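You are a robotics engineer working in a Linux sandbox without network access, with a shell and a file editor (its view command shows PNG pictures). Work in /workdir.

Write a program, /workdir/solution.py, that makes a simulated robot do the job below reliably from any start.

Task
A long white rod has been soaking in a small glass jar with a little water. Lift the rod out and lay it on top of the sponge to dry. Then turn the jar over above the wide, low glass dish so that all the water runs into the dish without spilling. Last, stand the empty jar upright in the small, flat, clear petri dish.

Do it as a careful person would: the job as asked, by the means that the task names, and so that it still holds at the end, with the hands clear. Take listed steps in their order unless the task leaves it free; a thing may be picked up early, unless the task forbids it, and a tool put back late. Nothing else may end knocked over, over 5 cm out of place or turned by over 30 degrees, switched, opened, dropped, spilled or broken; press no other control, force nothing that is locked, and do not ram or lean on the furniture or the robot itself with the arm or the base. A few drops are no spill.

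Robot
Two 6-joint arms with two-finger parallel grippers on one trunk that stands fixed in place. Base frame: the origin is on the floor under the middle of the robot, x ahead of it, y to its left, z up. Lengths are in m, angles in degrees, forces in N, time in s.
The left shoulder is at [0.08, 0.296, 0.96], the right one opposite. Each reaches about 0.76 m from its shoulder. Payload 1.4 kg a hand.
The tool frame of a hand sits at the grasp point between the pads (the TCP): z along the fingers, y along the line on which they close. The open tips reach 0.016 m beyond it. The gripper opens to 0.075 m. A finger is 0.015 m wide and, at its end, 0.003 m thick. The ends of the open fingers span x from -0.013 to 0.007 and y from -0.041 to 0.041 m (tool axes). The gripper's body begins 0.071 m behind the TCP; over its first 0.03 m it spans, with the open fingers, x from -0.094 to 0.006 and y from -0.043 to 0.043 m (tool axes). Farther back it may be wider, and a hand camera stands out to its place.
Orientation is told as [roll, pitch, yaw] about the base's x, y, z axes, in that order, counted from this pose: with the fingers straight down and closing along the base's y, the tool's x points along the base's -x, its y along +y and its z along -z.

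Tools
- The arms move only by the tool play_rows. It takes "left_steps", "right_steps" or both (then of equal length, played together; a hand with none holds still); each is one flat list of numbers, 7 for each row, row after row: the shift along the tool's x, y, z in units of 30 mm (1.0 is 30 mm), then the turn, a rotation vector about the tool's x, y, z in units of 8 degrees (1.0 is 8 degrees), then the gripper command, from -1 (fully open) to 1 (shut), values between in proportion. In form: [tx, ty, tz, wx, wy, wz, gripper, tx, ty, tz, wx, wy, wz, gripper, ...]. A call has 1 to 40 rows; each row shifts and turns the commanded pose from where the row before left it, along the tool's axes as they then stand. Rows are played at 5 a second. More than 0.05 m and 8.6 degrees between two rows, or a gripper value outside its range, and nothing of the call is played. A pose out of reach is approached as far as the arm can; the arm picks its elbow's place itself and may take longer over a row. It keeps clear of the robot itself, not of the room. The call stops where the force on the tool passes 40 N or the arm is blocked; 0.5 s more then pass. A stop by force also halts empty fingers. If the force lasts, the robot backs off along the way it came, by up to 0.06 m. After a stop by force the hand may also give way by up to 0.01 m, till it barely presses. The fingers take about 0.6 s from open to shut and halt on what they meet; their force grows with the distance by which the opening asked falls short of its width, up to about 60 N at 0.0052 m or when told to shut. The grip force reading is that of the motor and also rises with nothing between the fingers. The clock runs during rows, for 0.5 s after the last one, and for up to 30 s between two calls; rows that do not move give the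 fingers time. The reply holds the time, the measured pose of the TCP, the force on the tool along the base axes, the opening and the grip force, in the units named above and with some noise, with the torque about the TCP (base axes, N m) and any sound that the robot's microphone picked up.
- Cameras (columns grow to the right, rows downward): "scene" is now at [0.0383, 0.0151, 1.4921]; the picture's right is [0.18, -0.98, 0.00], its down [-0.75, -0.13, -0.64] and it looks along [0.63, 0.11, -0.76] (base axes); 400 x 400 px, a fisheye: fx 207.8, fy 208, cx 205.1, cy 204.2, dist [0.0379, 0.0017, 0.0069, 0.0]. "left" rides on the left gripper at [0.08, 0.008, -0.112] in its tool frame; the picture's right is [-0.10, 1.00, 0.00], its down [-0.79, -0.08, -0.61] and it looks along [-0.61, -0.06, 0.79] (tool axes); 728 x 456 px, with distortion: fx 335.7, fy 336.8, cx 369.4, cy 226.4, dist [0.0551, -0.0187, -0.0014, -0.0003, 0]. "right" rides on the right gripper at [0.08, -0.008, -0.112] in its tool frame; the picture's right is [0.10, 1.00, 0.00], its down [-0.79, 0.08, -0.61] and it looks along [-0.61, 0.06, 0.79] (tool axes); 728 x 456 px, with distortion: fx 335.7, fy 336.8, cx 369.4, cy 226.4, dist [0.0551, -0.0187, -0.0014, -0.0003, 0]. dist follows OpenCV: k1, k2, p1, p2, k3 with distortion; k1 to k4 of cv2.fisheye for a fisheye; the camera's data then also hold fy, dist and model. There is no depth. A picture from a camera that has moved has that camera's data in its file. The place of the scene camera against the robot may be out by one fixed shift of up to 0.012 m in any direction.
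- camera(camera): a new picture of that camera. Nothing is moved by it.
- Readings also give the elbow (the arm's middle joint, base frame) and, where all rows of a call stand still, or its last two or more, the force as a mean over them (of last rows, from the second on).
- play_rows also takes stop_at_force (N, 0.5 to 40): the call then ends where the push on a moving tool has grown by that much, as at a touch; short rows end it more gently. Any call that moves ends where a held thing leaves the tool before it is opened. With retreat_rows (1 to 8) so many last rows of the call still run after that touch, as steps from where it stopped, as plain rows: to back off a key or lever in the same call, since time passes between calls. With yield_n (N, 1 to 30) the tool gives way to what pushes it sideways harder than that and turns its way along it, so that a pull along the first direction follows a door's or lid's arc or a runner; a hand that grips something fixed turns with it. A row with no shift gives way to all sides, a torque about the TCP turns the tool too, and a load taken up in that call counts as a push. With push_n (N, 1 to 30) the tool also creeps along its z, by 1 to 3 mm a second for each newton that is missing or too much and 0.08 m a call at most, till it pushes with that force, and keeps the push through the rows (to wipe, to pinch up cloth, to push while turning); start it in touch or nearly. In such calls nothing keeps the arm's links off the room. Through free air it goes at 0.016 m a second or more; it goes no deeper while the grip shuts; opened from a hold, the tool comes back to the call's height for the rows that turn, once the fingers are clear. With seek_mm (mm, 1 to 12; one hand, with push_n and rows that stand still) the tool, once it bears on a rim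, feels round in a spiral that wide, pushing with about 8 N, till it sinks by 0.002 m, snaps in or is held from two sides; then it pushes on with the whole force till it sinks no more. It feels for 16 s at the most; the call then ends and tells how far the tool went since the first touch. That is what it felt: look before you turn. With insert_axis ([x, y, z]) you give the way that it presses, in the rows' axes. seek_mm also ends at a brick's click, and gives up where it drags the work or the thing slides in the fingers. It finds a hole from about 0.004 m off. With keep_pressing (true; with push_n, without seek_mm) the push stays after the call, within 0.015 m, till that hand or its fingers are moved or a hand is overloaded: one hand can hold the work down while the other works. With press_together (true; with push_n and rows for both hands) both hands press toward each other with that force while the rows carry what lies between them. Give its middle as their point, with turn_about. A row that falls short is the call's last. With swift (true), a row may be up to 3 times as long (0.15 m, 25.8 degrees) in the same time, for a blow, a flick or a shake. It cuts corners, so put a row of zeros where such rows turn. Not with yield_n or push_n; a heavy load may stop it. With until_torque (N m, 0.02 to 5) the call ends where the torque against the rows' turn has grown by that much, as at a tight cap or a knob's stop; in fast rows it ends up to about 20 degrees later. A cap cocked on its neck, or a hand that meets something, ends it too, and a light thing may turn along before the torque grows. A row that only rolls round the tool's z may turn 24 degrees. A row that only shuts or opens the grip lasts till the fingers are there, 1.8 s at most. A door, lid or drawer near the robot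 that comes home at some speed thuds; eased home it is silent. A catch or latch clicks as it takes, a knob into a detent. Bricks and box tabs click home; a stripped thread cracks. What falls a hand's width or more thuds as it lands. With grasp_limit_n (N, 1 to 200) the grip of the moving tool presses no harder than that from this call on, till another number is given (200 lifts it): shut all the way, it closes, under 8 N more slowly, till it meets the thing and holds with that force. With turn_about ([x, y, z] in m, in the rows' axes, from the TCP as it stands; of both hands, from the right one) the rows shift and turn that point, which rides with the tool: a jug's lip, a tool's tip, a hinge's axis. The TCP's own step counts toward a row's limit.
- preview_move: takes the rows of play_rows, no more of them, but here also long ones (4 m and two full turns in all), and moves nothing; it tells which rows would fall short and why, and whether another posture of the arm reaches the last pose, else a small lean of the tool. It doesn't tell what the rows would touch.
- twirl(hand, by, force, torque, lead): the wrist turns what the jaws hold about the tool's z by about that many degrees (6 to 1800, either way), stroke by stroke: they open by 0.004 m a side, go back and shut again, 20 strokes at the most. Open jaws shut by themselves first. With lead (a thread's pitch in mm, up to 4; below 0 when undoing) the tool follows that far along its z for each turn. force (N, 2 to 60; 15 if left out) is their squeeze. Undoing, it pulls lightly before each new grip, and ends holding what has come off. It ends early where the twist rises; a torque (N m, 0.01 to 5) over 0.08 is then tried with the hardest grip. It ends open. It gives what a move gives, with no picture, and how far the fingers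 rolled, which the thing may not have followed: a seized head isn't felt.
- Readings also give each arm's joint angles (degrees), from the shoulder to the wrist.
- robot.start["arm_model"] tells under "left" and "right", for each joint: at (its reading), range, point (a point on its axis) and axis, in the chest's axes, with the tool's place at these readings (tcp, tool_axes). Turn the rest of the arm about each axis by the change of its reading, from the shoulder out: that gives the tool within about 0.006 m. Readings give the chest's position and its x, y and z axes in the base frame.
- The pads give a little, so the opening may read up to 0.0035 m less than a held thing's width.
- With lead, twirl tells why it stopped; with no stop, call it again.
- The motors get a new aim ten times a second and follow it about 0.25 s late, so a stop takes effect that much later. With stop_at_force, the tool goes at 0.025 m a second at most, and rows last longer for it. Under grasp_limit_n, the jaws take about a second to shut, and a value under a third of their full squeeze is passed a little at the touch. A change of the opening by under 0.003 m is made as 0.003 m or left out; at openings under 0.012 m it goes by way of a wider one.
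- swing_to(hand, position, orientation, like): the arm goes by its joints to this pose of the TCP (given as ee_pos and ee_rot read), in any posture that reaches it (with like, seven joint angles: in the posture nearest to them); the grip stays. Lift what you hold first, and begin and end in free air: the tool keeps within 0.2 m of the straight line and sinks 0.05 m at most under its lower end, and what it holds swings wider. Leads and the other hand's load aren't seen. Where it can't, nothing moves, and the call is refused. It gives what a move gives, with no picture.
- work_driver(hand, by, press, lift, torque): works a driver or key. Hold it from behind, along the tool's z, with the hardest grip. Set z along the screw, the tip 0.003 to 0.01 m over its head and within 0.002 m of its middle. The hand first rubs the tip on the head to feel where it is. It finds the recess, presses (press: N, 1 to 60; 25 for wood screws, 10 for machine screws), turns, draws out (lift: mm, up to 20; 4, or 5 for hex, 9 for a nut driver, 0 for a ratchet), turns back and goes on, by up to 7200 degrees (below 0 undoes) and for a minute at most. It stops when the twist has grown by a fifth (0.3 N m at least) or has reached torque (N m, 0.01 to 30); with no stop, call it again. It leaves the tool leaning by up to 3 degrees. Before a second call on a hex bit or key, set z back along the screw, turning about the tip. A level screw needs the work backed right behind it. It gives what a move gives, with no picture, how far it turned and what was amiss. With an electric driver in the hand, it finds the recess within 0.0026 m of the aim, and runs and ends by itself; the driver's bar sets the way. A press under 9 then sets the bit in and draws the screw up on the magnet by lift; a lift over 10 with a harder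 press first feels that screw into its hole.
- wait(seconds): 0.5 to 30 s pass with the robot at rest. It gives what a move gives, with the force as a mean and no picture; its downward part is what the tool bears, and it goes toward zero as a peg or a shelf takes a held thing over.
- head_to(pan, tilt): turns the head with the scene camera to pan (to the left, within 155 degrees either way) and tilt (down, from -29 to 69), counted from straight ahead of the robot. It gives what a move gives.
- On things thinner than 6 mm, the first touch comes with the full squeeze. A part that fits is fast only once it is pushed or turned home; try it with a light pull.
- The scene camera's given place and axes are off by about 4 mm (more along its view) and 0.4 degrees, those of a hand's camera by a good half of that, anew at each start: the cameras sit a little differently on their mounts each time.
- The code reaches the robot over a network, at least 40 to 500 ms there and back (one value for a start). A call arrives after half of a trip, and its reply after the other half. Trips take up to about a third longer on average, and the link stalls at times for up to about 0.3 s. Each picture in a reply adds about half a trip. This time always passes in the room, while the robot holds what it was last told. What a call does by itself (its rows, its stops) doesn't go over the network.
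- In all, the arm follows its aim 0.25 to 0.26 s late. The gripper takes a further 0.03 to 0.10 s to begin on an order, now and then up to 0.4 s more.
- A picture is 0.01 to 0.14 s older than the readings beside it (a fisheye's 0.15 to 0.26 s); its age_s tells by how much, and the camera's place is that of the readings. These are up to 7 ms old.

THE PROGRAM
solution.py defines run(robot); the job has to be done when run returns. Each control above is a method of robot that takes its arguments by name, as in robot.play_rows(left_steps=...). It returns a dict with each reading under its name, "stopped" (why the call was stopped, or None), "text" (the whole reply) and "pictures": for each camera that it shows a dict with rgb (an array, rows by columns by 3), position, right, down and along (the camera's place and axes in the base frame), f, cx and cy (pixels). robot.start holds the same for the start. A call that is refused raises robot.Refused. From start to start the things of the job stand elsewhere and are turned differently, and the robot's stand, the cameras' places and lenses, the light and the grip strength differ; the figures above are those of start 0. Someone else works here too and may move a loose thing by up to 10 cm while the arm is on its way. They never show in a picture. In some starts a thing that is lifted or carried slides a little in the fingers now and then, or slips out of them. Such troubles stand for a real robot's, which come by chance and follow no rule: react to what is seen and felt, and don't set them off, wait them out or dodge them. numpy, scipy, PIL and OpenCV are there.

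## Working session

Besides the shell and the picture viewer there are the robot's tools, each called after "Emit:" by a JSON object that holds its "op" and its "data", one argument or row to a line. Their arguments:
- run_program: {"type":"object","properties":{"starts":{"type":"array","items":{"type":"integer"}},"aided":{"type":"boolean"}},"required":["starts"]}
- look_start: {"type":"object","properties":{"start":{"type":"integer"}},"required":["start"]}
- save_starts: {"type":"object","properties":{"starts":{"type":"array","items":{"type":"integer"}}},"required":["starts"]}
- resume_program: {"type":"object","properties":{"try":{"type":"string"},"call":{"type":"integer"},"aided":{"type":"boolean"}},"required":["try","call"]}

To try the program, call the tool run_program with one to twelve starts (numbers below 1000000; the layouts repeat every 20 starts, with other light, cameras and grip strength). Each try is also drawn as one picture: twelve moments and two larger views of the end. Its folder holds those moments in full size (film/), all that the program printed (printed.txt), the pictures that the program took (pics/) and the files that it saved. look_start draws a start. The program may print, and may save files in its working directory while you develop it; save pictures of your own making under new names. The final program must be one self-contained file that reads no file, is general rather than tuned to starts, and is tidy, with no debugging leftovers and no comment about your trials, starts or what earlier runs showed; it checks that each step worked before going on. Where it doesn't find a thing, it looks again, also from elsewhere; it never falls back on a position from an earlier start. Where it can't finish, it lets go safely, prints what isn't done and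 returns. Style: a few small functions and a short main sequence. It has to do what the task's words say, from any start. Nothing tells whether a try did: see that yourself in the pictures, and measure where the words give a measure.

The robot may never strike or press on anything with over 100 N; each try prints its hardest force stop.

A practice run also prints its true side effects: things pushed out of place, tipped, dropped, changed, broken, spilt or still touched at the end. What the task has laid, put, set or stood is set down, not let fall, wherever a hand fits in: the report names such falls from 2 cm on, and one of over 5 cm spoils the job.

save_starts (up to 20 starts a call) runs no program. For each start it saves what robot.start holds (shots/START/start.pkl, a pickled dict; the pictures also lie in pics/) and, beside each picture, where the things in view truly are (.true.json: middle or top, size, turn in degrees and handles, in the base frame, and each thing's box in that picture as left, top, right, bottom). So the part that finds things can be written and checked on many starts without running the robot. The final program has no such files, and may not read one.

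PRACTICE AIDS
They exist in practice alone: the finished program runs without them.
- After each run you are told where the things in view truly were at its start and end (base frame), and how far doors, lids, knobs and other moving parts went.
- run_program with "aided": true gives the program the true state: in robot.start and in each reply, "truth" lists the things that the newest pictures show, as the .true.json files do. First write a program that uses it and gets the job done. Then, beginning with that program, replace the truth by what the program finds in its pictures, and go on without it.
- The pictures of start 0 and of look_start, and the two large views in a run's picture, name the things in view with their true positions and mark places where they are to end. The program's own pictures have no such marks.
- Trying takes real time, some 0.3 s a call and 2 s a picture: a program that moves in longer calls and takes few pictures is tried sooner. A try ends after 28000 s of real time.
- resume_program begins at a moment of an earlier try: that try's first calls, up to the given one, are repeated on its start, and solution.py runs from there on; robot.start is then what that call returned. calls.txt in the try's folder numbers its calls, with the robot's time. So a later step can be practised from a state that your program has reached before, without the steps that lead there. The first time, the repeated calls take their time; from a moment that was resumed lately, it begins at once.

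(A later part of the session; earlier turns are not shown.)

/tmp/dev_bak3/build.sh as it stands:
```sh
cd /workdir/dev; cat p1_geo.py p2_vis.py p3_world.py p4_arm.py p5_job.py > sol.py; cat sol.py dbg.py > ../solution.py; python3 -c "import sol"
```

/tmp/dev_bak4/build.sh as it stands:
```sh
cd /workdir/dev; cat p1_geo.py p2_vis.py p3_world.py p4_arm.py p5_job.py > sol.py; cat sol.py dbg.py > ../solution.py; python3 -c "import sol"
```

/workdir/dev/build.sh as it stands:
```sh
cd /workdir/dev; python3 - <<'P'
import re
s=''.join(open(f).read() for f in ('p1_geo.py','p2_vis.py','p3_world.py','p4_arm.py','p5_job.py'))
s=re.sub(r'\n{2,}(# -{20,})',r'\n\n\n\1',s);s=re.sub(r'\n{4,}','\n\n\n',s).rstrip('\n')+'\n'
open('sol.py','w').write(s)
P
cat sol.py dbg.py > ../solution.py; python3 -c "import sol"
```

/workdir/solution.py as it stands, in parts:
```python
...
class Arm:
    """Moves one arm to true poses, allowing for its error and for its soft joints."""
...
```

```bash
cd /workdir/dev; cat p4_arm.py; cat p3_world.py
```

```text
# ---------------------------------------------------------------- the arm

NOTHING = np.zeros((0, 4))


def hand_balls(gap):
    """Balls (x, y, z, radius) in tool axes that cover the gripper and its camera."""
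    balls = [(-0.044, 0, -0.125, 0.036), (-0.044, 0, -0.166, 0.038), (0.09, 0, -0.125, 0.02), (0.04, 0, -0.125, 0.012)]
    for side in (-1, 1):
        y = gap / 2
        balls += [(-0.002, side * (y + 0.002), 0.006, 0.01), (-0.008, side * (y + 0.004), -0.022, 0.017),
                  (-0.002, side * (y + 0.008), -0.056, 0.017), (-0.04, side * (y + 0.008), -0.06, 0.017),
                  (-0.015, side * 0.025, -0.087, 0.025), (-0.072, side * 0.025, -0.087, 0.025)]
    return np.array(balls)


def cargo_balls(name, hold):
    """Balls in tool axes that outline the rod or the jar in that hold."""
    if name == "rod":
        points, radius = vec(np.linspace(-ROD_HALF, ROD_HALF, 11), 0.0, 0.0), ROD_R
    else:
        ring = JAR_R * level(np.arange(12) * np.pi / 6)
        points, radius = np.vstack([ring, ring + JAR_H * UP]), 0.0
    return np.c_[(points - hold[0]) @ hold[1], [radius] * len(points)]


def clearance(centres, radii, posts):
    """For each row of balls, their least gap to any of the upright cylinders."""
    posts = np.array(posts)
    aside = np.linalg.norm(centres[..., None, :2] - posts[:, :2], axis=-1) - posts[:, 2]
    above = centres[..., None, 2] - TABLE - posts[:, 3]
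    gaps = np.hypot(np.maximum(aside, 0), np.maximum(above, 0)) + np.minimum(np.maximum(aside, above), 0)
    return (gaps.min(-1) - radii).min(-1)


def sag(side, q):
    """How far each joint gives way under one newton of load."""
    pos = tool_pose(side, q)[0]
    levers = [((pos - point) * level(q[..., 0])).sum(-1) for point in arm_points(side, q)[:3]]
    return vec(0, *levers, 0, 0) / STIFFNESS


class Arm:
    """Moves one arm to true poses, allowing for its error and for its soft joints."""

    def __init__(self, robot, world, side):
        self.robot, self.world, self.side = robot, world, side
        self.note(robot.start)
        self.aim = self.goal = self.home = self.last_viewed = self.q
        self.trim, self.load, self.opening = np.zeros(6), 0.0, OPEN
        self.holding = self.hold = self.first_gap = self.way_back = self.other = None

    def note(self, reply):
        axes = Rotation.from_euler("xyz", reply[self.side + "_ee_rot"], degrees=True).as_matrix() @ FINGERS_DOWN
        self.q = joints(self.side, np.array(reply[self.side + "_ee_pos"]), axes)
        self.gap = reply[self.side + "_finger_gap"]

    def zeroing(self, errors):
        """The shift by which the tool's place is read right in the home posture, whatever the joints' errors."""
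        return tool_pose(self.side, self.home)[0] - tool_pose(self.side, self.home + errors)[0]

    def pose(self, q, errors=None):
        """Where the tool truly is when the joints read q."""
        errors = self.world[self.side] if errors is None else errors
        pos, axes = tool_pose(self.side, q + errors)
        return pos + self.zeroing(errors), axes

    def readings(self, poses):
        """What the joints read when the tool truly is at these poses."""
        errors = self.world[self.side]
        shift = self.zeroing(errors)
        return np.array([joints(self.side, pos - shift, axes) for pos, axes in poses]) - errors

    def height_over(self, pose):
        return self.pose(self.q)[0][2] - pose[0][2]

    def toward(self, point):
        return bearing(point[:2] - ARM_BASE[self.side][:2])

    def reaches(self, *poses, margin=2 * DEG):
        """Whether the joints stay that far from their ends in these poses."""
        q = self.readings(poses)
        q = np.vstack([q, q + self.world[self.side] * [0, 0, 0, 1, 1, 1]])
        return min((q - JOINT_LOW).min(), (JOINT_HIGH - q).min()) > margin

    def cargo(self):
        """Balls for what is held; the jar may slide down until the fingers are at its rim."""
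        if self.holding == "jar":
            return np.vstack([cargo_balls("jar", raised(self.hold, slide)) for slide in (0, JAR_H - self.hold[0][2])])
        return cargo_balls("rod", self.hold) if self.holding else NOTHING

    def balls(self, readings, gap, cargo):
        """Centres, for each row of readings, and radii of balls that cover forearm, hand and cargo."""
        (pos, axes), (_, elbow, hinge, _) = self.pose(readings), arm_points(self.side, readings)
        hand = np.vstack([hand_balls(gap), cargo])
        centres = pos[:, None] + hand[:, :3] @ axes.transpose(0, 2, 1)
        return np.concatenate([centres, stroke(hinge, elbow, 6)], 1), np.r_[hand[:, 3], [0.045] * 6]

    def room(self, poses, posts, gap, cargo=NOTHING):
        return clearance(*self.balls(self.readings(poses), gap, cargo), posts).min()

    def play(self, path, load=None):
        """Follow a path of joint readings, one a row, while the load changes to a new value."""
        loads = np.linspace(self.load, self.load if load is None else load, len(path))
        path, loads = np.vstack([path] + [path[-1]] * 4), np.r_[loads, [loads[-1]] * 4]
        lead = np.clip(2 * (path - np.vstack([self.q, self.q, path[:-2]])), -FRICTION, FRICTION)
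        aims = path + lead + self.trim - loads[:, None] * sag(self.side, path)
        aims = np.clip(aims, JOINT_LOW - 2 * DEG, JOINT_HIGH + DEG)
        pos, axes = tool_pose(self.side, np.vstack([self.aim, aims]))
        shifts = np.einsum("nji,nj->ni", axes[:-1], np.diff(pos, axis=0)) / 0.03
        turns = Rotation.from_matrix(axes[:-1].transpose(0, 2, 1) @ axes[1:]).as_rotvec(degrees=True) / 8
        rows = np.c_[shifts, turns, [1 - 2 * self.opening / OPEN] * len(path)]
        for part in np.array_split(np.arange(len(rows)), -(-len(rows) // 40)):
            reply = self.robot.play_rows(**{self.side + "_steps": rows[part].ravel().tolist()})
            self.note(reply)
            self.aim, self.goal, self.load = aims[part[-1]], path[part[-1]], loads[part[-1]]
            self.mind(reply["stopped"] or ("out of reach" if "out of reach" in reply["text"] else ""), len(part))

    def mind(self, stop, last_row):
        """React to a call that was stopped, or in which the held thing was lost."""
        if self.holding and self.gap < {"rod": ROD_R / 2, "jar": 1.75 * JAR_R}[self.holding]:
            stop, self.holding, self.load = "the %s slipped out" % self.holding, None, 0.0
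        if self.load and "blocked" in stop and "row %d " % last_row in stop:
            self.renew_aim()  # at full stretch the sag under a load is taken for a block
        elif stop:
            self.goal, self.trim = within_limits(self.q), np.zeros(6)
            self.aim = self.goal - self.load * sag(self.side, self.goal)
            self.renew_aim()
            raise Trouble("the %s arm stopped: %s" % (self.side, stop))

    def renew_aim(self):
        """After a stop the commanded pose isn't known; set it anew."""
        pos, axes = tool_pose(self.side, self.aim)
        angles = Rotation.from_matrix(axes @ FINGERS_DOWN).as_euler("xyz", degrees=True)
        self.note(self.robot.swing_to(hand=self.side, position=pos.tolist(), orientation=angles.tolist()))

    def timed(self, knots, speed=0.15, spin=30 * DEG):
        """A path through joint readings that eases in and out."""
        knots = np.vstack([self.goal, within_limits(np.array(knots))])
        fine = np.vstack([np.linspace(a, b, 10, endpoint=False) for a, b in zip(knots, knots[1:])] + [knots[-1]])
        pos, axes = tool_pose(self.side, fine)
        angles = Rotation.from_matrix(axes[:-1].transpose(0, 2, 1) @ axes[1:]).magnitude()
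        lengths = np.linalg.norm(np.diff(pos, axis=0), axis=1)
        times = np.r_[0, np.cumsum(np.maximum(lengths / speed, angles / spin) + 1e-6)]
        steps = np.r_[0.3, 0.7, np.ones(int(times[-1] * 5)), 0.7, 0.3]
        ticks = np.cumsum(steps) / steps.sum() * times[-1]
        return np.array([np.interp(ticks, times, column) for column in fine.T]).T

    def move(self, *poses, load=None, **pace):
        self.play(self.timed(self.readings(poses), **pace), load)

    def travel(self, pose, **pace):
        """Go to a pose, rising as far as it takes to keep clear of the things on the way."""
        def cost(path):
            gaps = clearance(*self.balls(path, self.gap, self.cargo()), self.world.posts())
            return (np.maximum(0.035 - gaps, 0) ** 2).sum() + 1e-5 * len(path)
        end, rises = self.readings([pose])[0], np.outer([0, 6, 12, 18, 26], [0, -DEG, 0, DEG, 0, 0])
        self.play(min((self.timed([self.goal + a, end + b, end], **pace) for a in rises for b in rises), key=cost))

    def settle(self, within=0.0015):
        """Correct the aim until the tool is where it was last sent."""
        for _ in range(4):
            pos, axes = tool_pose(self.side, np.array([self.goal, self.q]))
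            twist = Rotation.from_matrix(axes[0].T @ axes[1]).magnitude()
            if np.linalg.norm((pos[0] - pos[1]) * [1, 1, 0.5]) < within and twist < max(1.2 * DEG, 8 * within):
                break
            self.trim = np.clip(self.trim + 0.5 * (self.goal - self.q), -2 * DEG, 2 * DEG)
            self.play([self.goal])

    def reach(self, pose, within=0.0015, speed=0.05):
        """Go straight to a pose near by and settle there."""
        self.move(*line(self.pose(self.goal), pose), speed=speed)
        self.settle(within)

    def bear(self, load):
        """Take up or give off a load without moving."""
        if load != self.load:
            self.play([self.goal] * 6, load)

    def open(self, opening=OPEN):
        self.holding = None
        if opening != self.opening:
            self.opening = opening
            self.play([self.goal])

    def grasp(self, name, hold, width):
        self.open(0.0)
        need(-0.006 < self.gap - width < 0.002, "the fingers missed the " + name)
        self.holding, self.hold, self.first_gap = name, hold, self.gap
        self.world.known -= set(ROD_PLACES) if name == "rod" else {name}

    def view(self):
        """A picture of the hand's camera; the arm's error may have changed with its posture."""
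        drift = 0.15 * DEG + 0.01 * np.linalg.norm(self.q - self.last_viewed)
        self.world.loosen(self.side, drift * np.array([0.5, 0.6, 0.8, 1, 1, 1]))
        self.last_viewed = self.q
        picture = self.robot.camera(camera=self.side)["pictures"][self.side]
        view = View(self.side, picture, partial(self.pose, self.q))
        if self.holding == "rod":
            (pos, axes), balls = tool_pose(self.side, self.q), self.cargo()
            view.hide(pos + np.linspace(balls[0, :3], balls[-1, :3], 60) @ axes.T, 1.8 * ROD_R)
        return view


# ---------------------------------------------------------------- what is known

SLOTS = {"scene": range(0, 6), "left": range(6, 12), "right": range(12, 18),
         "sponge": [18, 19, 20], "rod on sponge": [18, 19, 21, 22, 23],  # x, y, then azimuth or offset and azimuth
         "jar": [24, 25, 26], "rod in jar": [24, 25, 27, 28],  # x, y, then height or azimuth and lean
         "dish": [29, 30], "petri dish": [31, 32], "rod on table": [33, 34, 35]}
ROD_PLACES = ("rod in jar", "rod on sponge", "rod on table")
# A match is enough if there is no better one round about; a convincing one counts by itself.
# spread is how far to search round the believed place, doubt how well such a search tells the place.
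Thing = namedtuple("Thing", "outline enough convincing spread doubt")
THINGS = {"sponge": Thing(sponge_outline, 0.45, 0.52, [0.12, 0.12, 1.6], [0.02, 0.02, 0.2]),
          "dish": Thing(dish_outline, 0.5, 0.6, [0.12, 0.12], [0.02, 0.02]),
          "jar": Thing(jar_outline, 0.33, 0.5, [0.12, 0.12, 0], [0.02, 0.02, 0]),
          "petri dish": Thing(petri_outline, 0.25, 0.32, [0.12, 0.12], [0.02, 0.02])}
THINGS.update({name: Thing(partial(rod_outline, name), *rest) for name, *rest in [
    ("rod in jar", 0.45, 0.63, [0, 0, 3.2, 0], [0, 0, 0.3, 0.02]),
    ("rod on sponge", 0.55, 0.66, [0, 0, 0.03, 0.03, 1.6], [0, 0, 0.01, 0.01, 0.1]),
    ("rod on table", 0.6, 0.72, [0.12, 0.12, 1.6], [0.02, 0.02, 0.2])]})
WORKPLACE, WORKPLACE_HALF = np.array([0.6, 0.0]), np.array([0.25, 0.42])


class World:
    """Kalman filter over the errors of the head and the arms, and the places of the things."""

    def __init__(self):
        self.mean, self.cov = np.zeros(36), np.eye(36) * 1e-6
        self.set("scene", 0, np.diag([0.008] * 3 + [0.4 * DEG] * 3) ** 2)
        for side in ARM_BASE:
            self.set(side, JOINT_ERROR, np.diag(JOINT_DOUBT) ** 2)
        self["rod in jar"] = 0, 0, 0, ROD_LEAN
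        self.known, self.jar_is_full, self.early_landings = set(), True, 0

    def __getitem__(self, name):
        return self.mean[SLOTS[name]]

    def __setitem__(self, name, value):
        self.mean[SLOTS[name]] = value

    def set(self, name, value, cov):
        """Start afresh on those parts of an entry for which cov gives a spread."""
        fresh = np.diag(cov) > 0
        slots = np.array(SLOTS[name])[fresh]
        self.mean[slots] = np.broadcast_to(value, fresh.shape)[fresh]
        self.cov[slots], self.cov[:, slots] = 0, 0
        self.cov[np.ix_(slots, slots)] = cov[np.ix_(fresh, fresh)]

    def put(self, name, place, doubt=1.0):
        """Take a thing to be about there."""
        self.set(name, place, np.diag(doubt * np.array(THINGS[name].doubt)) ** 2)
        self.known.add(name)

    def loosen(self, name, sigma):
        self.cov[SLOTS[name], SLOTS[name]] += np.square(sigma)

    def is_near(self, name, place, doubt=0.5):
        return name in self.known and (abs(self[name] - place) < doubt * np.maximum(THINGS[name].doubt, 0.02)).all()

    def belief(self, view, name):
        slots = [*SLOTS[view.name], *SLOTS[name]]
        return slots, self.mean[slots], self.cov[np.ix_(slots, slots)]

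    def learn(self, view, name, guess):
        slots, mean, cov = self.belief(view, name)
        fit, fit_cov = refine(view, THINGS[name].outline, guess, mean, cov)
        gain = self.cov[:, slots] @ np.linalg.inv(cov)
        self.mean += gain @ (fit - mean)
        self.cov += gain @ (fit_cov - cov) @ gain.T

    def is_in_view(self, view, name):
        return view.share(THINGS[name].outline, self.belief(view, name)[1]) > 0.35

    def locate(self, view, name, roam=False, shown=0.7):
        """Whether a picture shows a thing where it was believed to be. With roam it is also sought round
        that place, or all over if it has none. The head's coarse pictures only count for things that moved."""
        thing, coarse = THINGS[name], view.name == "scene"
        _, mean, cov = self.belief(view, name)
        guess, score = search(view, thing.outline, mean, cov, shown=shown) if name in self.known else (mean, -1)
        if roam:
            spread, count = thing.spread, 10000
            if name not in self.known and name not in ROD_PLACES:
                mean[6:8], spread, count = WORKPLACE, [*WORKPLACE_HALF, *spread[2:]], 40000
            elsewhere, better = search(view, thing.outline, mean, cov, spread, count)
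            if better > max(score + 0.06, thing.convincing):
                agrees = self.is_near(name, elsewhere[6:], 1.25 if coarse else 0.5)
                if not (coarse and agrees):
                    self.put(name, elsewhere[6:])
                    self.learn(view, name, elsewhere)
                    self.loosen(name, 0.3 * coarse * np.array(thing.doubt))
                return agrees
        is_there = score >= (thing.enough if roam else thing.convincing)
        if is_there and not coarse:
            self.learn(view, name, guess)
        return is_there

    def posts(self, *but):
        """The known things, but for these, and the table as upright cylinders (x, y, radius, height)."""
        sizes = {"jar": (JAR_R, JAR_H), "dish": (DISH_R + 0.005, DISH_H), "petri dish": (PETRI_R, PETRI_H),
                 "sponge": (0.052, SPONGE_H)}
        posts = [(0, 0, 9, 0)]
        for name in self.known.difference(but):
            if name in ROD_PLACES:
                posts += rod_posts(*rod_axis(name, self[name]))
            else:
                posts.append((*self[name][:2], *sizes[name]))
        return posts


def rod_posts(middle, along):
    points = middle + np.outer(np.linspace(-0.95, 0.95, 11), ROD_HALF * along)
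    return [(x, y, 0.01, z - TABLE + ROD_R) for x, y, z in points]
```

```bash
cd /workdir; for s in 1004 1007; do echo == $s; sed -n 40,80p runs/060_start$s/calls.txt | tr '\n' ';'; echo; done; ls runs/060_start1001/film runs/060_start1001/pics | head -80
```

```text
== 1004
40 97.9 s play_rows;41 101.0 s play_rows;42 102.8 s play_rows;43 103.0 s camera;44 106.6 s play_rows;45 108.3 s play_rows;46 110.1 s play_rows;47 113.4 s play_rows;48 115.2 s play_rows;49 121.0 s play_rows;50 121.3 s camera;51 122.9 s camera;52 128.3 s play_rows;53 128.5 s camera;54 130.3 s camera;55 148.1 s play_rows;56 148.4 s camera;57 152.4 s play_rows;58 154.2 s play_rows;59 154.5 s camera;60 157.8 s play_rows;61 159.5 s play_rows;62 161.2 s play_rows;63 164.6 s play_rows;64 166.4 s play_rows;65 168.1 s play_rows;66 170.9 s play_rows;67 174.3 s play_rows;68 177.0 s play_rows;69 178.0 s swing_to;70 180.1 s play_rows;71 184.5 s play_rows;72 184.7 s camera;73 186.9 s camera;74 191.5 s play_rows;75 191.7 s camera;76 193.4 s camera;77 209.9 s play_rows;78 210.2 s camera;79 214.3 s play_rows;80 214.6 s camera;
== 1007
40 90.9 s play_rows;41 91.0 s camera;42 95.3 s play_rows;43 98.4 s play_rows;44 100.0 s play_rows;45 100.2 s camera;46 103.6 s play_rows;47 105.4 s play_rows;48 107.0 s play_rows;49 108.7 s play_rows;50 111.9 s play_rows;51 113.5 s play_rows;52 119.0 s play_rows;53 119.1 s camera;54 120.6 s camera;55 126.0 s play_rows;56 126.2 s camera;57 127.7 s camera;58 139.8 s play_rows;59 141.4 s play_rows;60 141.6 s camera;61 145.6 s play_rows;62 147.3 s play_rows;63 149.0 s play_rows;64 149.1 s camera;65 152.1 s play_rows;66 155.3 s play_rows;67 156.9 s play_rows;68 159.6 s play_rows;69 162.8 s play_rows;70 165.2 s play_rows;71 166.0 s swing_to;72 168.4 s play_rows;73 172.7 s play_rows;74 172.8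 s camera;75 174.8 s camera;76 180.7 s play_rows;77 180.8 s camera;78 182.9 s camera;79 188.0 s play_rows;80 188.1 s camera;
runs/060_start1001/film:
00_0s.png
01_176s.png
02_433s.png
03_530s.png
04_594s.png
05_690s.png
06_721s.png
07_770s.png
08_802s.png
09_835s.png
10_884s.png
11_900s.png

runs/060_start1001/pics:
000_left.json
000_left.png
000_right.json
000_right.png
000_scene.json
000_scene.png
002_scene.json
002_scene.png
005_scene.json
005_scene.png
006_right.json
006_right.png
009_scene.json
009_scene.png
010_right.json
010_right.png
013_scene.json
013_scene.png
014_right.json
014_right.png
017_scene.json
017_scene.png
018_right.json
018_right.png
021_scene.json
021_scene.png
022_right.json
022_right.png
025_scene.json
025_scene.png
026_right.json
026_right.png
029_scene.json
029_scene.png
030_right.json
030_right.png
033_right.json
033_right.png
037_right.json
037_right.png
044_scene.json
044_scene.png
047_right.json
047_right.png
053_right.json
053_right.png
065_scene.json
065_scene.png
066_right.json
066_right.png
069_scene.json
069_scene.png
070_right.json
070_right.png
074_right.json
074_right.png
078_right.json
078_right.png
094_scene.json
094_scene.png
095_right.json
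095_right.png
097_scene.json
097_scene.png
098_right.json
```

View /workdir/runs/060_start1001/film.png

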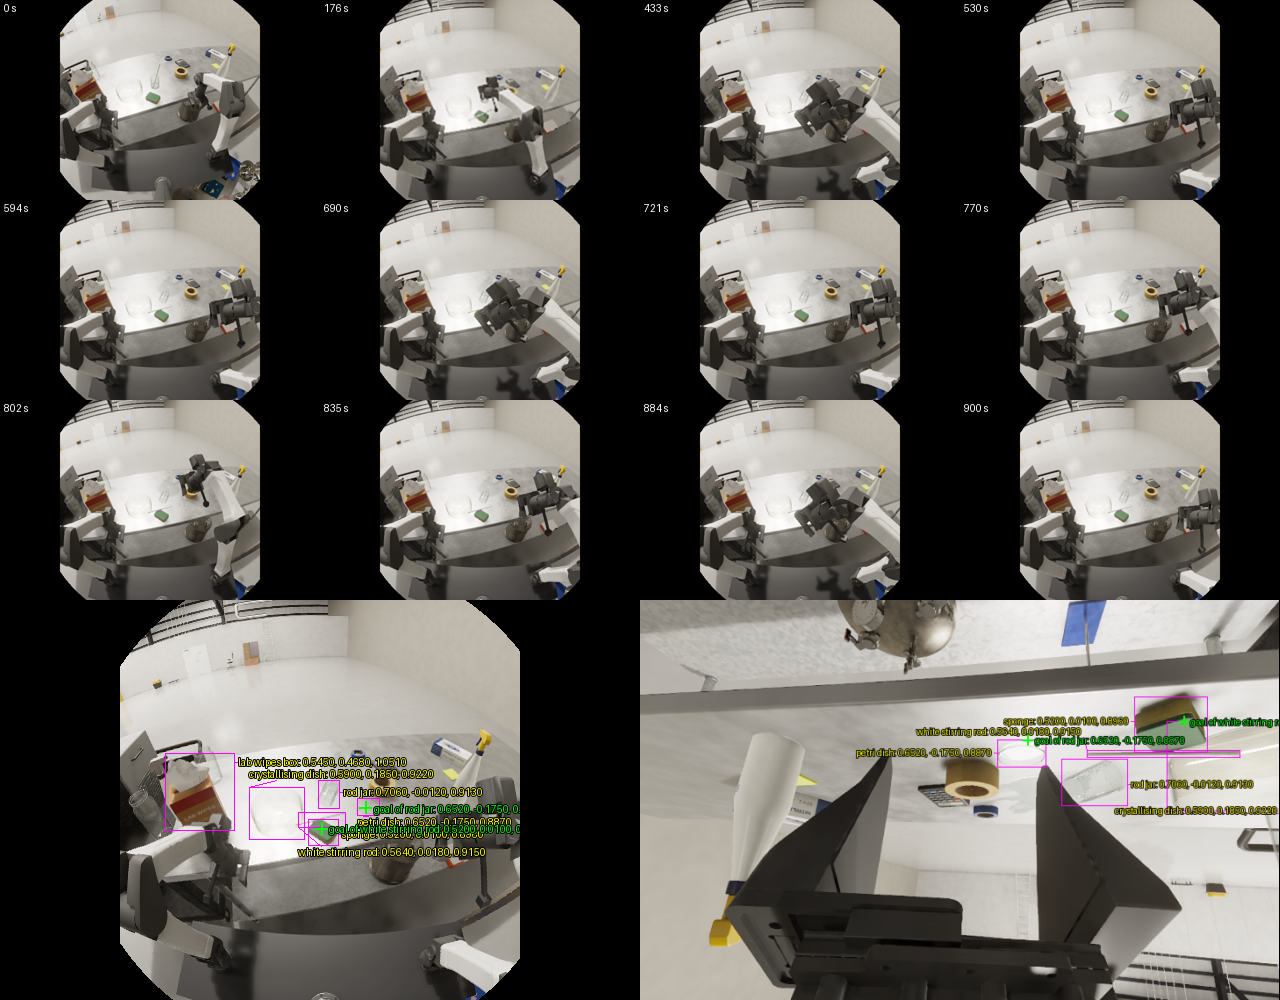

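```bash
cd /workdir/dev; cat so.py; cat dbg.py; cat v.sh
```

```text
"""every loss of the jar: how high the hand was above its grasp, how fast it went sideways, how the jar ended"""
import sys,os
from ds import *
for d in sys.argv[1:]:
    if not os.path.exists(d+'/log.pkl'): continue
    try: R=list(records(d,True))
    except Exception as e: continue
    for i,r in enumerate(R):
        m=re.search(r'stopped in row (\d+) \((\w+) hand\): the held thing left',r['reply']['text'])
        if not m: continue
        side=m[2];g=max(j for j in range(i) if 'grasp' in R[j]['stack'])
        p=lambda j:np.array(R[j]['reply'][side+'_ee_pos'])
        T0=R[g]['T'].get('jar');T1=R[min(i+2,len(R)-1)]['T'].get('jar')
        print(d[8:].replace('_start','.'),r['n'],[s for s in r['stack'] if s in('lift_jar','pour','hover','take_jar','take_rod','lay_rod')][:1],'row',m[1],'hand from',((p(i-1)-p(g))*1e3).round(),'to',((p(i)-p(g))*1e3).round(),'t %.1f..%.1f'%(R[i-1]['reply']['clock']-R[g]['reply']['clock'],r['reply']['clock']-R[g]['reply']['clock']),T0 and (np.subtract(T1['centre'],T0['centre'])*1e3).round(),T1 and T1.get('tilt'))


# ======================= practice logging (not part of the final program)
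import pickle as _pickle, traceback as _tb, sys as _sys
_run = run
_OUT = open('dbg.txt', 'w')
def _p(*a): print(*a, file=_OUT, flush=True)
_LOG = []
np.set_printoptions(precision=3, suppress=True, linewidth=170)
_NM = {'sponge': 'sponge', 'jar': 'rod jar', 'dish': 'crystallising dish', 'petri dish': 'petri dish', 'rod on table': 'white stirring rod'}
_W = []; _S = []; _A = []; _SC = []
def _stack():
    f = _sys._getframe(2); st = []
    while f and f.f_code.co_name != 'run': st.append(f.f_code.co_name); f = f.f_back
    return st
class _Spy:
    def __init__(s, robot):
        s.r = robot; s.start = robot.start; s.Refused = robot.Refused; s.T = {}; s.n = 0; s.clock = 0; s.note(robot.start); s.last = None
    def note(s, r):
        s.clock = r.get('clock', s.clock)
        for t in r.get('truth', []):
            old = s.T.get(t['name'])
            if old and (np.abs(np.subtract(old['centre'], t['centre'])).max() > 0.0015 or abs((old.get('tilt') or 0) - (t.get('tilt') or 0)) > 1):
                _p('    ~', s.n, t['name'][-8:], t['centre'], 'tilt', t.get('tilt'))
            elif old: continue
            s.T[t['name']] = t
        for l in r['text'].split('\n'):
            if not l.startswith(('clock', 'left_', 'right_', 'chest', 'head pan', 'right joints allow', 'left joints allow', 'taken', 'stops so far')): _p('    !', s.n, l[:200])
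    def __getattr__(s, name):
        def call(**k):
            st = _stack()
            top = [f for f in st[::-1] if f not in ('achieve', 'play', 'move', 'call', 'mind', '_s', 'view', '<listcomp>', 'settle', 'reach', 'open', 'travel', 'scan', 'look', 'gauge_jar', '_g', 'm', 'survey', 'bear', 'grasp', 'renew_aim', 'confirm')]
            if top != s.last: _p('==', s.n + 1, s.clock, '>'.join(top)); s.last = top
            if _FAULT: k = _FAULT(s, name, k, st) or k
            r = getattr(s.r, name)(**k); s.n += 1; s.note(r)
            _LOG.append(dict(n=s.n, name=name, args=k, reply=r, stack=st, mean=_W[0].mean.copy(), cov=_W[0].cov.copy(), known=set(_W[0].known), holds={a.side: (a.holding, a.hold) for a in _A}))
            return r
        return call
_init = World.__init__
def _i(self): _init(self); _W[:] = [self]
World.__init__ = _i
_ainit = Arm.__init__
def _ai(self, *a): _ainit(self, *a); _A.append(self)
Arm.__init__ = _ai
_search = search
def search(*a, **k):
    r = _search(*a, **k); _SC.append(round(float(r[1]), 2)); return r
_locate = World.locate
def _l(self, view, name, *a, **k):
    _SC.clear(); before = self[name].copy()
    ok = _locate(self, view, name, *a, **k)
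    t = _S[0].T.get(_NM.get(name))
    _p('  loc', _S[0].n, view.name, name, 'OK' if ok else '--' if (before == self[name]).all() else 'JUMP', _SC, self[name], ((self[name][:2] - t['centre'][:2]) * 1000).round() if t else '')
    return ok
World.locate = _l
_gauge = gauge_jar
def gauge_jar(arm, *a):
    _SC.clear(); r = _gauge(arm, *a); pos, axes = arm.pose(arm.q); fr = axes @ arm.hold[1].T; c = pos - fr @ arm.hold[0] + .055 * fr[:, 2]
    _p('  gauge', _S[0].n, _SC, r, 'hold', (arm.hold[0] * 1000).round(1), 'pitch %.1f roll %.1f' % (np.degrees(-np.arcsin(arm.hold[1][2, 2])), np.degrees(np.arcsin(arm.hold[1][2, 1]))), 'jar at', c, 'tilt %.1f' % np.degrees(np.arccos(fr[2, 2])))
    return r
_settle = Arm.settle
def _s(self, within=0.0015):
    n = _S[0].n; _settle(self, within)
    pos = tool_pose(self.side, np.array([self.goal, self.q]))[0]
    _p('  settle', n, _S[0].n - n, 'left', ((pos[1] - pos[0]) * 1000).round(1), 'q', np.degrees(self.q).round())
Arm.settle = _s
_lower = lower
def lower(arm, pose, low):
    n = len(_LOG); z = []; mv = arm.move; frame = turn(arm.toward(pose[0]) * UP)
    def m(*poses, **k):
        mv(*poses, **k); z.append(((arm.pose(arm.q)[0] - poses[-1][0]) @ frame * 1000).round().astype(int).tolist())
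    arm.move = m
    try: r = _lower(arm, pose, low)
    finally: del arm.move
    _p('  lower', n, '%.1f' % (r * 1000), z)
    return r
_set_down = set_down
def set_down(arm, pose):
    r = _set_down(arm, pose); _p('  stands', _S[0].n, '%.1f' % (r * 1000)); return r
_tinit = Trouble.__init__
def _t(self, *a): Exception.__init__(self, *a); _p('TROUBLE', _S[0].n, *a); print('trouble at', _S[0].n, *a)
Trouble.__init__ = _t
_FAULT = None
def run(robot):
    spy = _Spy(robot); _S[:] = [spy]
    try: _run(spy)
    except Exception: _tb.print_exc(file=_OUT); print(_tb.format_exc()[-300:])
    _pickle.dump((robot.start, _LOG), open('log.pkl', 'wb'))
    _OUT.flush()
# usage: v.sh run from to [pattern of loc lines to keep]
awk -v a=$2 -v b=$3 '{n=0; for(i=1;i<=3;i++) if($i ~ /^[0-9]+$/){n=$i;break}; if(n>=a && n<=b) print}' /workdir/runs/$1/dbg.txt | awk -v p="${4:-NOTHING}" '!/^  loc/ || $0 ~ p' | sed 's/put_jar_in_petri_dish/PUT/; s/jar_is_in_petri_dish/IS_IN/; s/  */ /g' | cut -c1-140
```

```bash
cd /workdir/dev; cp ../solution.py /tmp/final_060.py; cat > t_stop.py <<'EOF'

_mind = Arm.mind
def _m(self, stop, last_row):
    try: _mind(self, stop, last_row)
    except Trouble as t:
        if 'slipped' in str(t):
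            self.robot.wait(seconds=1); self.robot.camera(camera=self.side); self.robot.camera(camera='scene'); raise SystemError('stop here')
        raise
Arm.mind = _m
EOF
sh build.sh; cat t_stop.py >> ../solution.py; tail -3 ../solution.py; for r in $(ls -d ../runs/0[3-5]*_start*); do echo $r; done > /tmp/all_runs; python3 so.py $(cat /tmp/all_runs | sed 's#^\.\./#../#') 2>&1 | tail -30
```

```text
            self.robot.wait(seconds=1); self.robot.camera(camera=self.side); self.robot.camera(camera='scene'); raise SystemError('stop here')
        raise
Arm.mind = _m
032.2 135 [] row 9 hand from [-0.  0. 18.] to [-63. -99. 221.] t 6.6..9.4 [ 244.  874. -902.] 90
037.26 65 ['take_jar'] row 10 hand from [-0. -1.  1.] to [ 8.  2. 83.] t 2.6..5.6 [0. 5. 0.] 0
040.11 62 ['lift_jar'] row 10 hand from [1. 0. 1.] to [ 5.  4. 74.] t 2.6..5.2 [11.  4.  0.] 0
040.22 123 ['lift_jar'] row 7 hand from [1. 0. 1.] to [ 5.  2. 60.] t 2.8..4.9 [-2. -2.  0.] 0
040.26 61 ['lift_jar'] row 13 hand from [ 0. -1.  1.] to [ 6.  3. 65.] t 2.6..6.4 [1. 0. 0.] 0
040.26 108 ['hover'] row 6 hand from [ 2.  1. 56.] to [-16.  -7. 139.] t 5.9..8.1 [-18.  -4.   0.] 0
041.11 61 ['lift_jar'] row 11 hand from [0. 0. 1.] to [ 6.  3. 74.] t 2.6..5.3 [8. 4. 0.] 0
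041.14 71 ['pour'] row 5 hand from [-2.  0. 62.] to [-28.  21. 140.] t 6.3..8.5 [ 43.  67. -23.] 91
041.26 224 ['lift_jar'] row 11 hand from [ 0. -0.  1.] to [ 7.  4. 78.] t 2.6..5.7 [15.  5.  0.] 0
041.5 64 ['pour'] row 6 hand from [ 1.  0. 56.] to [-35. -18. 145.] t 5.8..8.6 [ 90.   6. -23.] 91
Traceback (most recent call last):
  File "/workdir/dev/so.py", line 11, in <module>
    side=m[2];g=max(j for j in range(i) if 'grasp' in R[j]['stack'])
                ~~~^^^^^^^^^^^^^^^^^^^^^^^^^^^^^^^^^^^^^^^^^^^^^^^^^
ValueError: max() iterable argument is empty
```

Emit:
{"op": "run_program", "data": {
  "starts": [1001,1004,1007],
  "aided": true
}}

```text
start 1001: the program ran to its end; ended at 292 s after 105 calls; force stops 0; side effects: none; picture: runs/061_start1001/film.png
truly, at the start (base frame, m): white stirring rod middle [0.651, -0.029, 0.98], turned -45.0 degrees; sponge middle [0.513, 0.01, 0.896]; rod jar middle [0.636, -0.014, 0.935], turned -45.0 degrees; crystallising dish middle [0.59, 0.185, 0.922], turned -127.0 degrees; petri dish middle [0.652, -0.175, 0.887], turned -57.0 degrees; lab wipes box middle [0.545, 0.468, 1.051], turned -56.0 degrees; masking tape roll middle [0.771, -0.255, 0.904], turned -45.0 degrees
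truly, at the end (base frame, m): white stirring rod middle [0.52, 0.007, 0.916], turned -157.0 degrees; sponge middle [0.51, 0.011, 0.896]; rod jar middle [0.658, -0.175, 0.939], turned -61.0 degrees; crystallising dish middle [0.59, 0.185, 0.922], turned -127.0 degrees; petri dish middle [0.655, -0.175, 0.887], turned -57.0 degrees; lab wipes box middle [0.545, 0.468, 1.051], turned -56.0 degrees

start 1004: the program ran to its end; ended at 287 s after 104 calls; force stops 0; side effects: none; picture: runs/061_start1004/film.png
truly, at the start (base frame, m): white stirring rod middle [0.651, -0.029, 0.98], turned -45.0 degrees; sponge middle [0.501, 0.001, 0.896]; rod jar middle [0.636, -0.014, 0.935], turned -45.0 degrees; crystallising dish middle [0.596, 0.185, 0.922], turned 30.0 degrees; petri dish middle [0.553, -0.177, 0.887], turned 48.0 degrees; lab wipes box middle [0.545, 0.468, 1.051], turned -56.0 degrees; masking tape roll middle [0.771, -0.255, 0.904], turned -45.0 degrees
truly, at the end (base frame, m): white stirring rod middle [0.505, -0.001, 0.916], turned 50.0 degrees; sponge middle [0.501, 0.001, 0.896]; rod jar middle [0.555, -0.176, 0.939], turned -58.0 degrees; crystallising dish middle [0.596, 0.185, 0.922], turned 30.0 degrees; petri dish middle [0.553, -0.177, 0.887], turned 48.0 degrees; lab wipes box middle [0.545, 0.468, 1.051], turned -56.0 degrees

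start 1007: the program ran to its end; ended at 272 s after 109 calls; force stops 0; side effects: none; picture: runs/061_start1007/film.png
truly, at the start (base frame, m): white stirring rod middle [0.651, -0.029, 0.98], turned -45.0 degrees; sponge middle [0.532, -0.124, 0.896]; rod jar middle [0.636, -0.014, 0.935], turned -45.0 degrees; crystallising dish middle [0.562, 0.18, 0.922], turned -45.0 degrees; petri dish middle [0.674, -0.172, 0.887], turned 118.0 degrees; lab wipes box middle [0.545, 0.468, 1.051], turned -56.0 degrees; masking tape roll middle [0.771, -0.255, 0.904], turned -45.0 degrees
truly, at the end (base frame, m): white stirring rod middle [0.532, -0.126, 0.916], turned -169.0 degrees; sponge middle [0.532, -0.124, 0.896]; rod jar middle [0.678, -0.17, 0.939], turned -61.0 degrees; crystallising dish middle [0.562, 0.18, 0.922], turned -45.0 degrees; petri dish middle [0.681, -0.171, 0.887], turned 117.0 degrees; lab wipes box middle [0.545, 0.468, 1.051], turned -56.0 degrees
```

```bash
cd /workdir/dev; for s in 1001 1004 1007; do echo == $s; sh v.sh 061_start$s 58 110 | head -50; done
```

```text
== 1001
 settle 59 0 left [-0.7 -1. -0.7] q [27. 35. 80. 6. -1. 3.]
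 settle 59 0 left [-0.7 -1. -0.7] q [27. 35. 80. 6. -1. 3.]
 settle 61 0 left [-0.8 -1.2 -0.2] q [27. 36. 79. 7. -1. 3.]
 settle 62 0 left [ 0.6 -0.8 0.9] q [27. 47. 66. 8. -1. 3.]
== 64 162.4 empty_jar>take_jar>lift_jar
 ~ 65 rod jar [0.635, -0.014, 0.981] tilt 1
== 66 168.6 empty_jar>pour
 ~ 66 rod jar [0.512, 0.094, 1.141] tilt 4
 ~ 68 rod jar [0.599, 0.133, 1.075] tilt 45
 settle 68 0 left [ 0.1 0.9 -6.7] q [ 41. 52. 37. 19. 1. -47.]
 ~ 70 rod jar [0.624, 0.165, 1.044] tilt 96
 ~ 71 rod jar [0.598, 0.175, 1.127] tilt 135
 ~ 73 rod jar [0.546, 0.123, 1.07] tilt 11
== 74 206.0 PUT>stand_jar>find>spot><genexpr>
 ~ 74 rod jar [0.458, -0.213, 1.107] tilt 10
== 77 211.1 PUT>stand_jar>hover
 ~ 77 rod jar [0.661, -0.171, 1.018] tilt 9
 settle 77 0 left [-0.8 -0.4 -2.9] q [12. 37. 61. 25. -1. 3.]
 gauge 78 [0.59] None hold [-3.9 -1.7 56. ] pitch 43.6 roll 0.0 jar at [ 0.665 -0.17 1.021] tilt 8.9
== 79 219.6 PUT>stand_jar>lower>lower
 ~ 79 rod jar [0.656, -0.173, 1.017] tilt 0
 ~ 80 rod jar [0.658, -0.173, 0.995] tilt 1
 ~ 81 rod jar [0.658, -0.173, 0.988] tilt 1
 ~ 82 rod jar [0.658, -0.174, 0.981] tilt 1
 ~ 83 rod jar [0.658, -0.174, 0.977] tilt 1
 ~ 84 rod jar [0.658, -0.174, 0.962] tilt 1
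 ~ 85 rod jar [0.658, -0.174, 0.956] tilt 1
 ~ 86 rod jar [0.657, -0.174, 0.95] tilt 1
 lower 78 25.0 [[0, 0, 3], [1, 0, -10], [1, 0, -10], [0, 0, -10], [-1, -1, -5], [-1, 0, -12], [0, 0, -10], [-1, -1, -9]]
== 87 241.9 PUT>stand_jar
== 88 241.9 PUT>stand_jar>set_down>set_down>lower>lower
 ~ 88 rod jar [0.654, -0.176, 0.943] tilt 1
 ~ 89 rod jar [0.655, -0.176, 0.941] tilt 1
 ~ 90 rod jar [0.659, -0.175, 0.94] tilt 2
 ~ 90 tri dish [0.656, -0.175, 0.887] tilt 0
 lower 87 0.0 [[-1, -1, -8], [0, -1, -4], [4, -1, 3]]
== 91 250.4 PUT>stand_jar>set_down>set_down
 ~ 91 rod jar [0.656, -0.175, 0.94] tilt 2
 stands 93 1.1
== 94 258.4 PUT>stand_jar>release_jar
 ~ 94 rod jar [0.658, -0.175, 0.939] tilt 0
== 96 263.8 IS_IN>find>spot><genexpr>
== 102 274.9 rod_is_drying>find_rod>spot><genexpr>
== 105 283.3 park
== 1004
 settle 58 0 left [-0.4 -0.7 1.4] q [24. 38. 76. 11. 6. -5.]
 settle 60 1 left [-0.9 -0.7 -0.9] q [25. 39. 75. 11. 4. -4.]
 settle 62 0 left [-0.6 -0.1 1.4] q [25. 50. 61. 14. 4. -4.]
== 64 160.2 empty_jar>take_jar>lift_jar
 ~ 65 rod jar [0.635, -0.015, 0.98] tilt 0
== 66 166.3 empty_jar>pour
 ~ 66 rod jar [0.497, 0.083, 1.118] tilt 6
 ~ 68 rod jar [0.607, 0.121, 1.062] tilt 45
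 settle 68 0 left [-0.6 2.3 -9.6] q [ 40. 53. 34. 24. 2. -50.]
 ~ 70 rod jar [0.634, 0.156, 1.048] tilt 95
 ~ 71 rod jar [0.601, 0.17, 1.154] tilt 135
 ~ 73 rod jar [0.534, 0.109, 1.059] tilt 12
== 74 206.5 PUT>stand_jar>find>spot><genexpr>
 ~ 74 rod jar [0.357, -0.229, 1.093] tilt 9
== 77 211.6 PUT>stand_jar>hover
 ~ 77 rod jar [0.558, -0.177, 1.01] tilt 10
 settle 77 0 left [-0.4 0.5 -0.7] q [14. 15. 93. 17. -0. -1.]
 gauge 78 [0.65] None hold [-1.2 0.7 66.1] pitch 44.0 roll 0.1 jar at [ 0.558 -0.18 1.013] tilt 9.9
== 79 218.8 PUT>stand_jar>lower>lower
 ~ 79 rod jar [0.554, -0.178, 1.001] tilt 0
 ~ 80 rod jar [0.555, -0.178, 0.992] tilt 0
 ~ 81 rod jar [0.555, -0.178, 0.986] tilt 0
 ~ 82 rod jar [0.555, -0.178, 0.98] tilt 0
 ~ 83 rod jar [0.555, -0.178, 0.973] tilt 0
 ~ 84 rod jar [0.554, -0.178, 0.967] tilt 0
 ~ 85 rod jar [0.555, -0.178, 0.962] tilt 0
 lower 78 25.0 [[-1, 0, -3], [0, 0, -4], [0, -1, -3], [0, -1, -2], [-1, 0, -2], [-1, 0, -2], [-1, 1, 1]]
== 86 238.0 PUT>stand_jar
== 87 238.0 PUT>stand_jar>set_down>set_down>lower>lower
 ~ 87 rod jar [0.554, -0.177, 0.952] tilt 1
 ~ 88 rod jar [0.554, -0.177, 0.946] tilt 1
 ~ 89 rod jar [0.554, -0.177, 0.939] tilt 1
 lower 86 0.0 [[-1, -1, -1], [0, 0, 0], [0, 0, 1]]
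== 90 246.6 PUT>stand_jar>set_down>set_down
 stands 92 -0.1
== 93 254.4 PUT>stand_jar>release_jar
== 95 259.7 IS_IN>find>spot><genexpr>
== 101 270.2 rod_is_drying>find_rod>spot><genexpr>
== 104 278.1 park
== 1007
 settle 60 0 left [0.3 0. 2.1] q [26. 40. 64. 24. 1. 1.]
 settle 62 2 left [-0.1 0.5 1.3] q [26. 41. 63. 24. 0. 1.]
 settle 65 0 left [0. 0.4 0.2] q [26. 53. 49. 26. 0. 1.]
== 67 154.4 empty_jar>take_jar>lift_jar
 ~ 68 rod jar [0.633, -0.015, 0.98] tilt 0
== 69 160.3 empty_jar>pour
 ~ 69 rod jar [0.496, 0.102, 1.107] tilt 8
 ~ 71 rod jar [0.608, 0.141, 1.055] tilt 45
 settle 71 0 left [-2.6 1.4 -4.9] q [ 42. 54. 32. 24. 2. -48.]
 ~ 73 rod jar [0.637, 0.167, 1.047] tilt 96
 ~ 74 rod jar [0.597, 0.188, 1.148] tilt 134
 ~ 76 rod jar [0.53, 0.131, 1.043] tilt 11
== 77 195.8 PUT>stand_jar>find>spot><genexpr>
 ~ 77 rod jar [0.47, -0.21, 1.079] tilt 12
== 80 200.9 PUT>stand_jar>hover
 ~ 80 rod jar [0.674, -0.169, 0.986] tilt 2
 ~ 81 rod jar [0.677, -0.169, 0.994] tilt 3
 ~ 82 rod jar [0.676, -0.169, 0.986] tilt 2
 settle 80 2 left [ 0.4 0.8 -2.8] q [12. 53. 31. 45. 1. 1.]
 gauge 83 [0.39] None hold [-2.7 0. 88.2] pitch 42.5 roll -0.1 jar at [ 0.679 -0.171 0.987] tilt 3.7
== 84 210.7 PUT>stand_jar>lower>lower
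 ~ 84 rod jar [0.663, -0.172, 0.978] tilt 1
 ~ 85 rod jar [0.667, -0.172, 0.972] tilt 1
 ~ 86 rod jar [0.668, -0.171, 0.967] tilt 1
 ~ 87 rod jar [0.67, -0.171, 0.955] tilt 2
 lower 83 25.0 [[-12, 1, -4], [-9, 1, -4], [-7, 1, -2], [-5, 2, -7]]
== 88 221.4 PUT>stand_jar
== 89 221.4 PUT>stand_jar>set_down>set_down>lower>lower
 ~ 89 rod jar [0.675, -0.17, 0.94] tilt 2
 ~ 90 rod jar [0.677, -0.17, 0.94] tilt 1
 ~ 91 rod jar [0.68, -0.169, 0.939] tilt 0
 ~ 91 tri dish [0.678, -0.171, 0.887] tilt 0
 lower 88 0.0 [[0, 1, -13], [1, 2, -7], [4, 1, 0]]
== 92 229.2 PUT>stand_jar>set_down>set_down
 ~ 92 rod jar [0.676, -0.17, 0.939] tilt 1
 ~ 93 rod jar [0.678, -0.17, 0.939] tilt 0
 ~ 93 tri dish [0.681, -0.171, 0.887] tilt 0
 stands 94 -1.4
== 95 236.7 PUT>stand_jar>release_jar
== 97 241.7 IS_IN>find>spot><genexpr>
== 106 257.4 rod_is_drying>find_rod>spot><genexpr>
== 109 264.5 park
```

```bash
cd /workdir; for s in 1001 1004 1007; do echo == $s; paste <(sed -n 1,72p runs/060_start$s/calls.txt) <(sed -n 1,72p runs/061_start$s/calls.txt) | awk 'NR%6==0 || NR>62' ; done
```

```text
== 1001
6 16.6 s play_rows	6 16.5 s play_rows
12 32.9 s play_rows	12 32.8 s play_rows
18 46.4 s play_rows	18 45.8 s play_rows
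24 61.8 s play_rows	24 61.0 s play_rows
30 73.2 s play_rows	30 72.3 s play_rows
36 92.6 s play_rows	36 91.9 s play_rows
42 105.4 s play_rows	42 104.7 s play_rows
48 121.2 s play_rows	48 117.0 s play_rows
54 147.6 s play_rows	54 131.4 s camera
60 159.0 s play_rows	60 154.1 s camera
63 165.9 s play_rows	63 162.4 s play_rows
64 167.7 s play_rows	64 165.2 s play_rows
65 169.5 s play_rows	65 168.6 s play_rows
66 172.2 s play_rows	66 174.3 s play_rows
67 175.6 s play_rows	67 174.5 s camera
68 178.9 s play_rows	68 180.8 s play_rows
69 179.9 s swing_to	69 181.0 s camera
70 181.7 s play_rows	70 190.1 s play_rows
71 186.1 s play_rows	71 195.2 s play_rows
72 186.3 s camera	72 198.0 s wait
== 1004
6 16.1 s play_rows	6 16.4 s play_rows
12 32.1 s play_rows	12 32.4 s play_rows
18 44.9 s play_rows	18 44.8 s play_rows
24 60.0 s play_rows	24 59.4 s play_rows
30 68.9 s camera	30 70.5 s play_rows
36 84.5 s play_rows	36 89.1 s play_rows
42 102.8 s play_rows	42 101.9 s play_rows
48 115.2 s play_rows	48 114.5 s play_rows
54 130.3 s camera	54 129.2 s camera
60 157.8 s play_rows	60 153.4 s play_rows
63 164.6 s play_rows	63 160.2 s play_rows
64 166.4 s play_rows	64 163.0 s play_rows
65 168.1 s play_rows	65 166.3 s play_rows
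66 170.9 s play_rows	66 175.0 s play_rows
67 174.3 s play_rows	67 175.3 s camera
68 177.0 s play_rows	68 181.5 s play_rows
69 178.0 s swing_to	69 181.7 s camera
70 180.1 s play_rows	70 190.7 s play_rows
71 184.5 s play_rows	71 195.8 s play_rows
72 184.7 s camera	72 198.6 s wait
== 1007
6 15.3 s play_rows	6 15.9 s play_rows
12 30.0 s play_rows	12 31.0 s play_rows
18 42.0 s play_rows	18 42.7 s play_rows
24 56.0 s play_rows	24 56.1 s play_rows
30 65.8 s play_rows	30 64.9 s play_rows
36 76.5 s play_rows	36 79.1 s play_rows
42 95.3 s play_rows	42 96.7 s play_rows
48 107.0 s play_rows	48 108.6 s play_rows
54 120.6 s camera	54 122.4 s camera
60 141.6 s camera	60 143.2 s play_rows
63 149.0 s play_rows	63 148.0 s play_rows
64 149.1 s camera	64 149.6 s play_rows
65 152.1 s play_rows	65 152.8 s play_rows
66 155.3 s play_rows	66 154.4 s play_rows
67 156.9 s play_rows	67 157.1 s play_rows
68 159.6 s play_rows	68 160.3 s play_rows
69 162.8 s play_rows	69 165.3 s play_rows
70 165.2 s play_rows	70 165.4 s camera
71 166.0 s swing_to	71 171.4 s play_rows
72 168.4 s play_rows	72 171.5 s camera
```

```bash
cd /workdir; cat > dev/t_state.py <<'EOF'
import numpy as np
def show(r, tag):
    T={t['name']:t for t in r.get('truth',[])}
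    j=T.get('rod jar')
    print(tag, r['clock'], r['right_ee_pos'], r['right_ee_rot'], r['right_finger_gap'], r['right_finger_force'], j and (j['centre'], j.get('tilt')))
def run(robot):
    show(robot.start,'start')
    print([l for l in robot.start['text'].split('\n') if not l.startswith(('left_','right_','chest','clock'))])
    show(robot.camera(camera='right'),'cam')
    show(robot.camera(camera='scene'),'cam')
EOF
cp dev/t_state.py solution.py
```

```text
(no output)
```

Emit:
{"op": "resume_program", "data": {
  "try": "060_start1001",
  "call": 68,
  "aided": true
}}

```text
start 1001: the program crashed; ended at 179 s after 1 calls; force stops 0; side effects: rod jar tipped; spilled 41 ml or g; rod jar was dropped, not set down; something was spilt; picture: runs/062_start1001/film.png
truly, at the start (base frame, m): white stirring rod middle [0.651, -0.029, 0.98], turned -45.0 degrees; sponge middle [0.513, 0.01, 0.896]; rod jar middle [0.636, -0.014, 0.935], turned -45.0 degrees; crystallising dish middle [0.59, 0.185, 0.922], turned -127.0 degrees; petri dish middle [0.652, -0.175, 0.887], turned -57.0 degrees; lab wipes box middle [0.545, 0.468, 1.051], turned -56.0 degrees; masking tape roll middle [0.771, -0.255, 0.904], turned -45.0 degrees
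truly, at the end (base frame, m): white stirring rod middle [0.564, 0.018, 0.915], turned -169.0 degrees; sponge middle [0.52, 0.01, 0.896]; rod jar middle [0.706, -0.012, 0.913], turned -108.0 degrees; crystallising dish middle [0.59, 0.185, 0.922], turned -127.0 degrees; petri dish middle [0.652, -0.175, 0.887], turned -57.0 degrees; lab wipes box middle [0.545, 0.468, 1.051], turned -56.0 degrees; masking tape roll middle [0.771, -0.255, 0.904], turned -45.0 degrees
start 178.9 [0.5354, 0.0354, 1.1676] [6.0, -65.5, 29.3] 0.0 45.4 ([0.703, -0.013, 0.917], 89)
["right joints allow a turn about the tool's z of: [110.0, -120.0]", 'head pan, tilt: [-0.1, 45.0]', 'stopped in row 12 (right hand): the held thing left the tool; the commanded pose is now the measured one']
Traceback (most recent call last):
  File "solution.py", line 9, in run
    show(robot.camera(camera='right'),'cam')
    ~~~~^^^^^^^^^^^^^^^^^^^^^^^^^^^^^^^^^^^^
  File "solution.py", line 5, in show
    print(tag, r['clock'], r['right_ee_pos'], r['right_ee_rot'], r['right_finger_gap'], r['right_finger_force'], j and (j['centre'], j.get('tilt')))
               ~^^^^^^^^^
KeyError: 'clock'
```

```bash
cd /workdir; cat > dev/t_state.py <<'EOF'
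import numpy as np
from scipy.spatial.transform import Rotation
FD=np.diag([-1.,1,-1])
def show(robot, r, tag):
    c=robot.camera(camera='right')
    T={t['name']:t for t in c.get('truth',[])}
    j=T.get('rod jar')
    print(tag, r['clock'], r['right_ee_pos'], r['right_ee_rot'], r['right_finger_gap'], r['right_finger_force'], j and (j['centre'], j.get('tilt')), r.get('stopped'))
def run(robot):
    r=robot.start
    show(robot,r,'start')
    axes=Rotation.from_euler('xyz',r['right_ee_rot'],degrees=True).as_matrix()@FD
    up=axes[2]
    for k in range(8):
        r=robot.play_rows(right_steps=(list(up*0.01/0.03)+[0,0,0,1])*2)
        show(robot,r,k)
        if r['right_finger_gap']<0.04: break
    show(robot,robot.wait(seconds=1),'end')
EOF
cp dev/t_state.py solution.py
```

```text
(no output)
```

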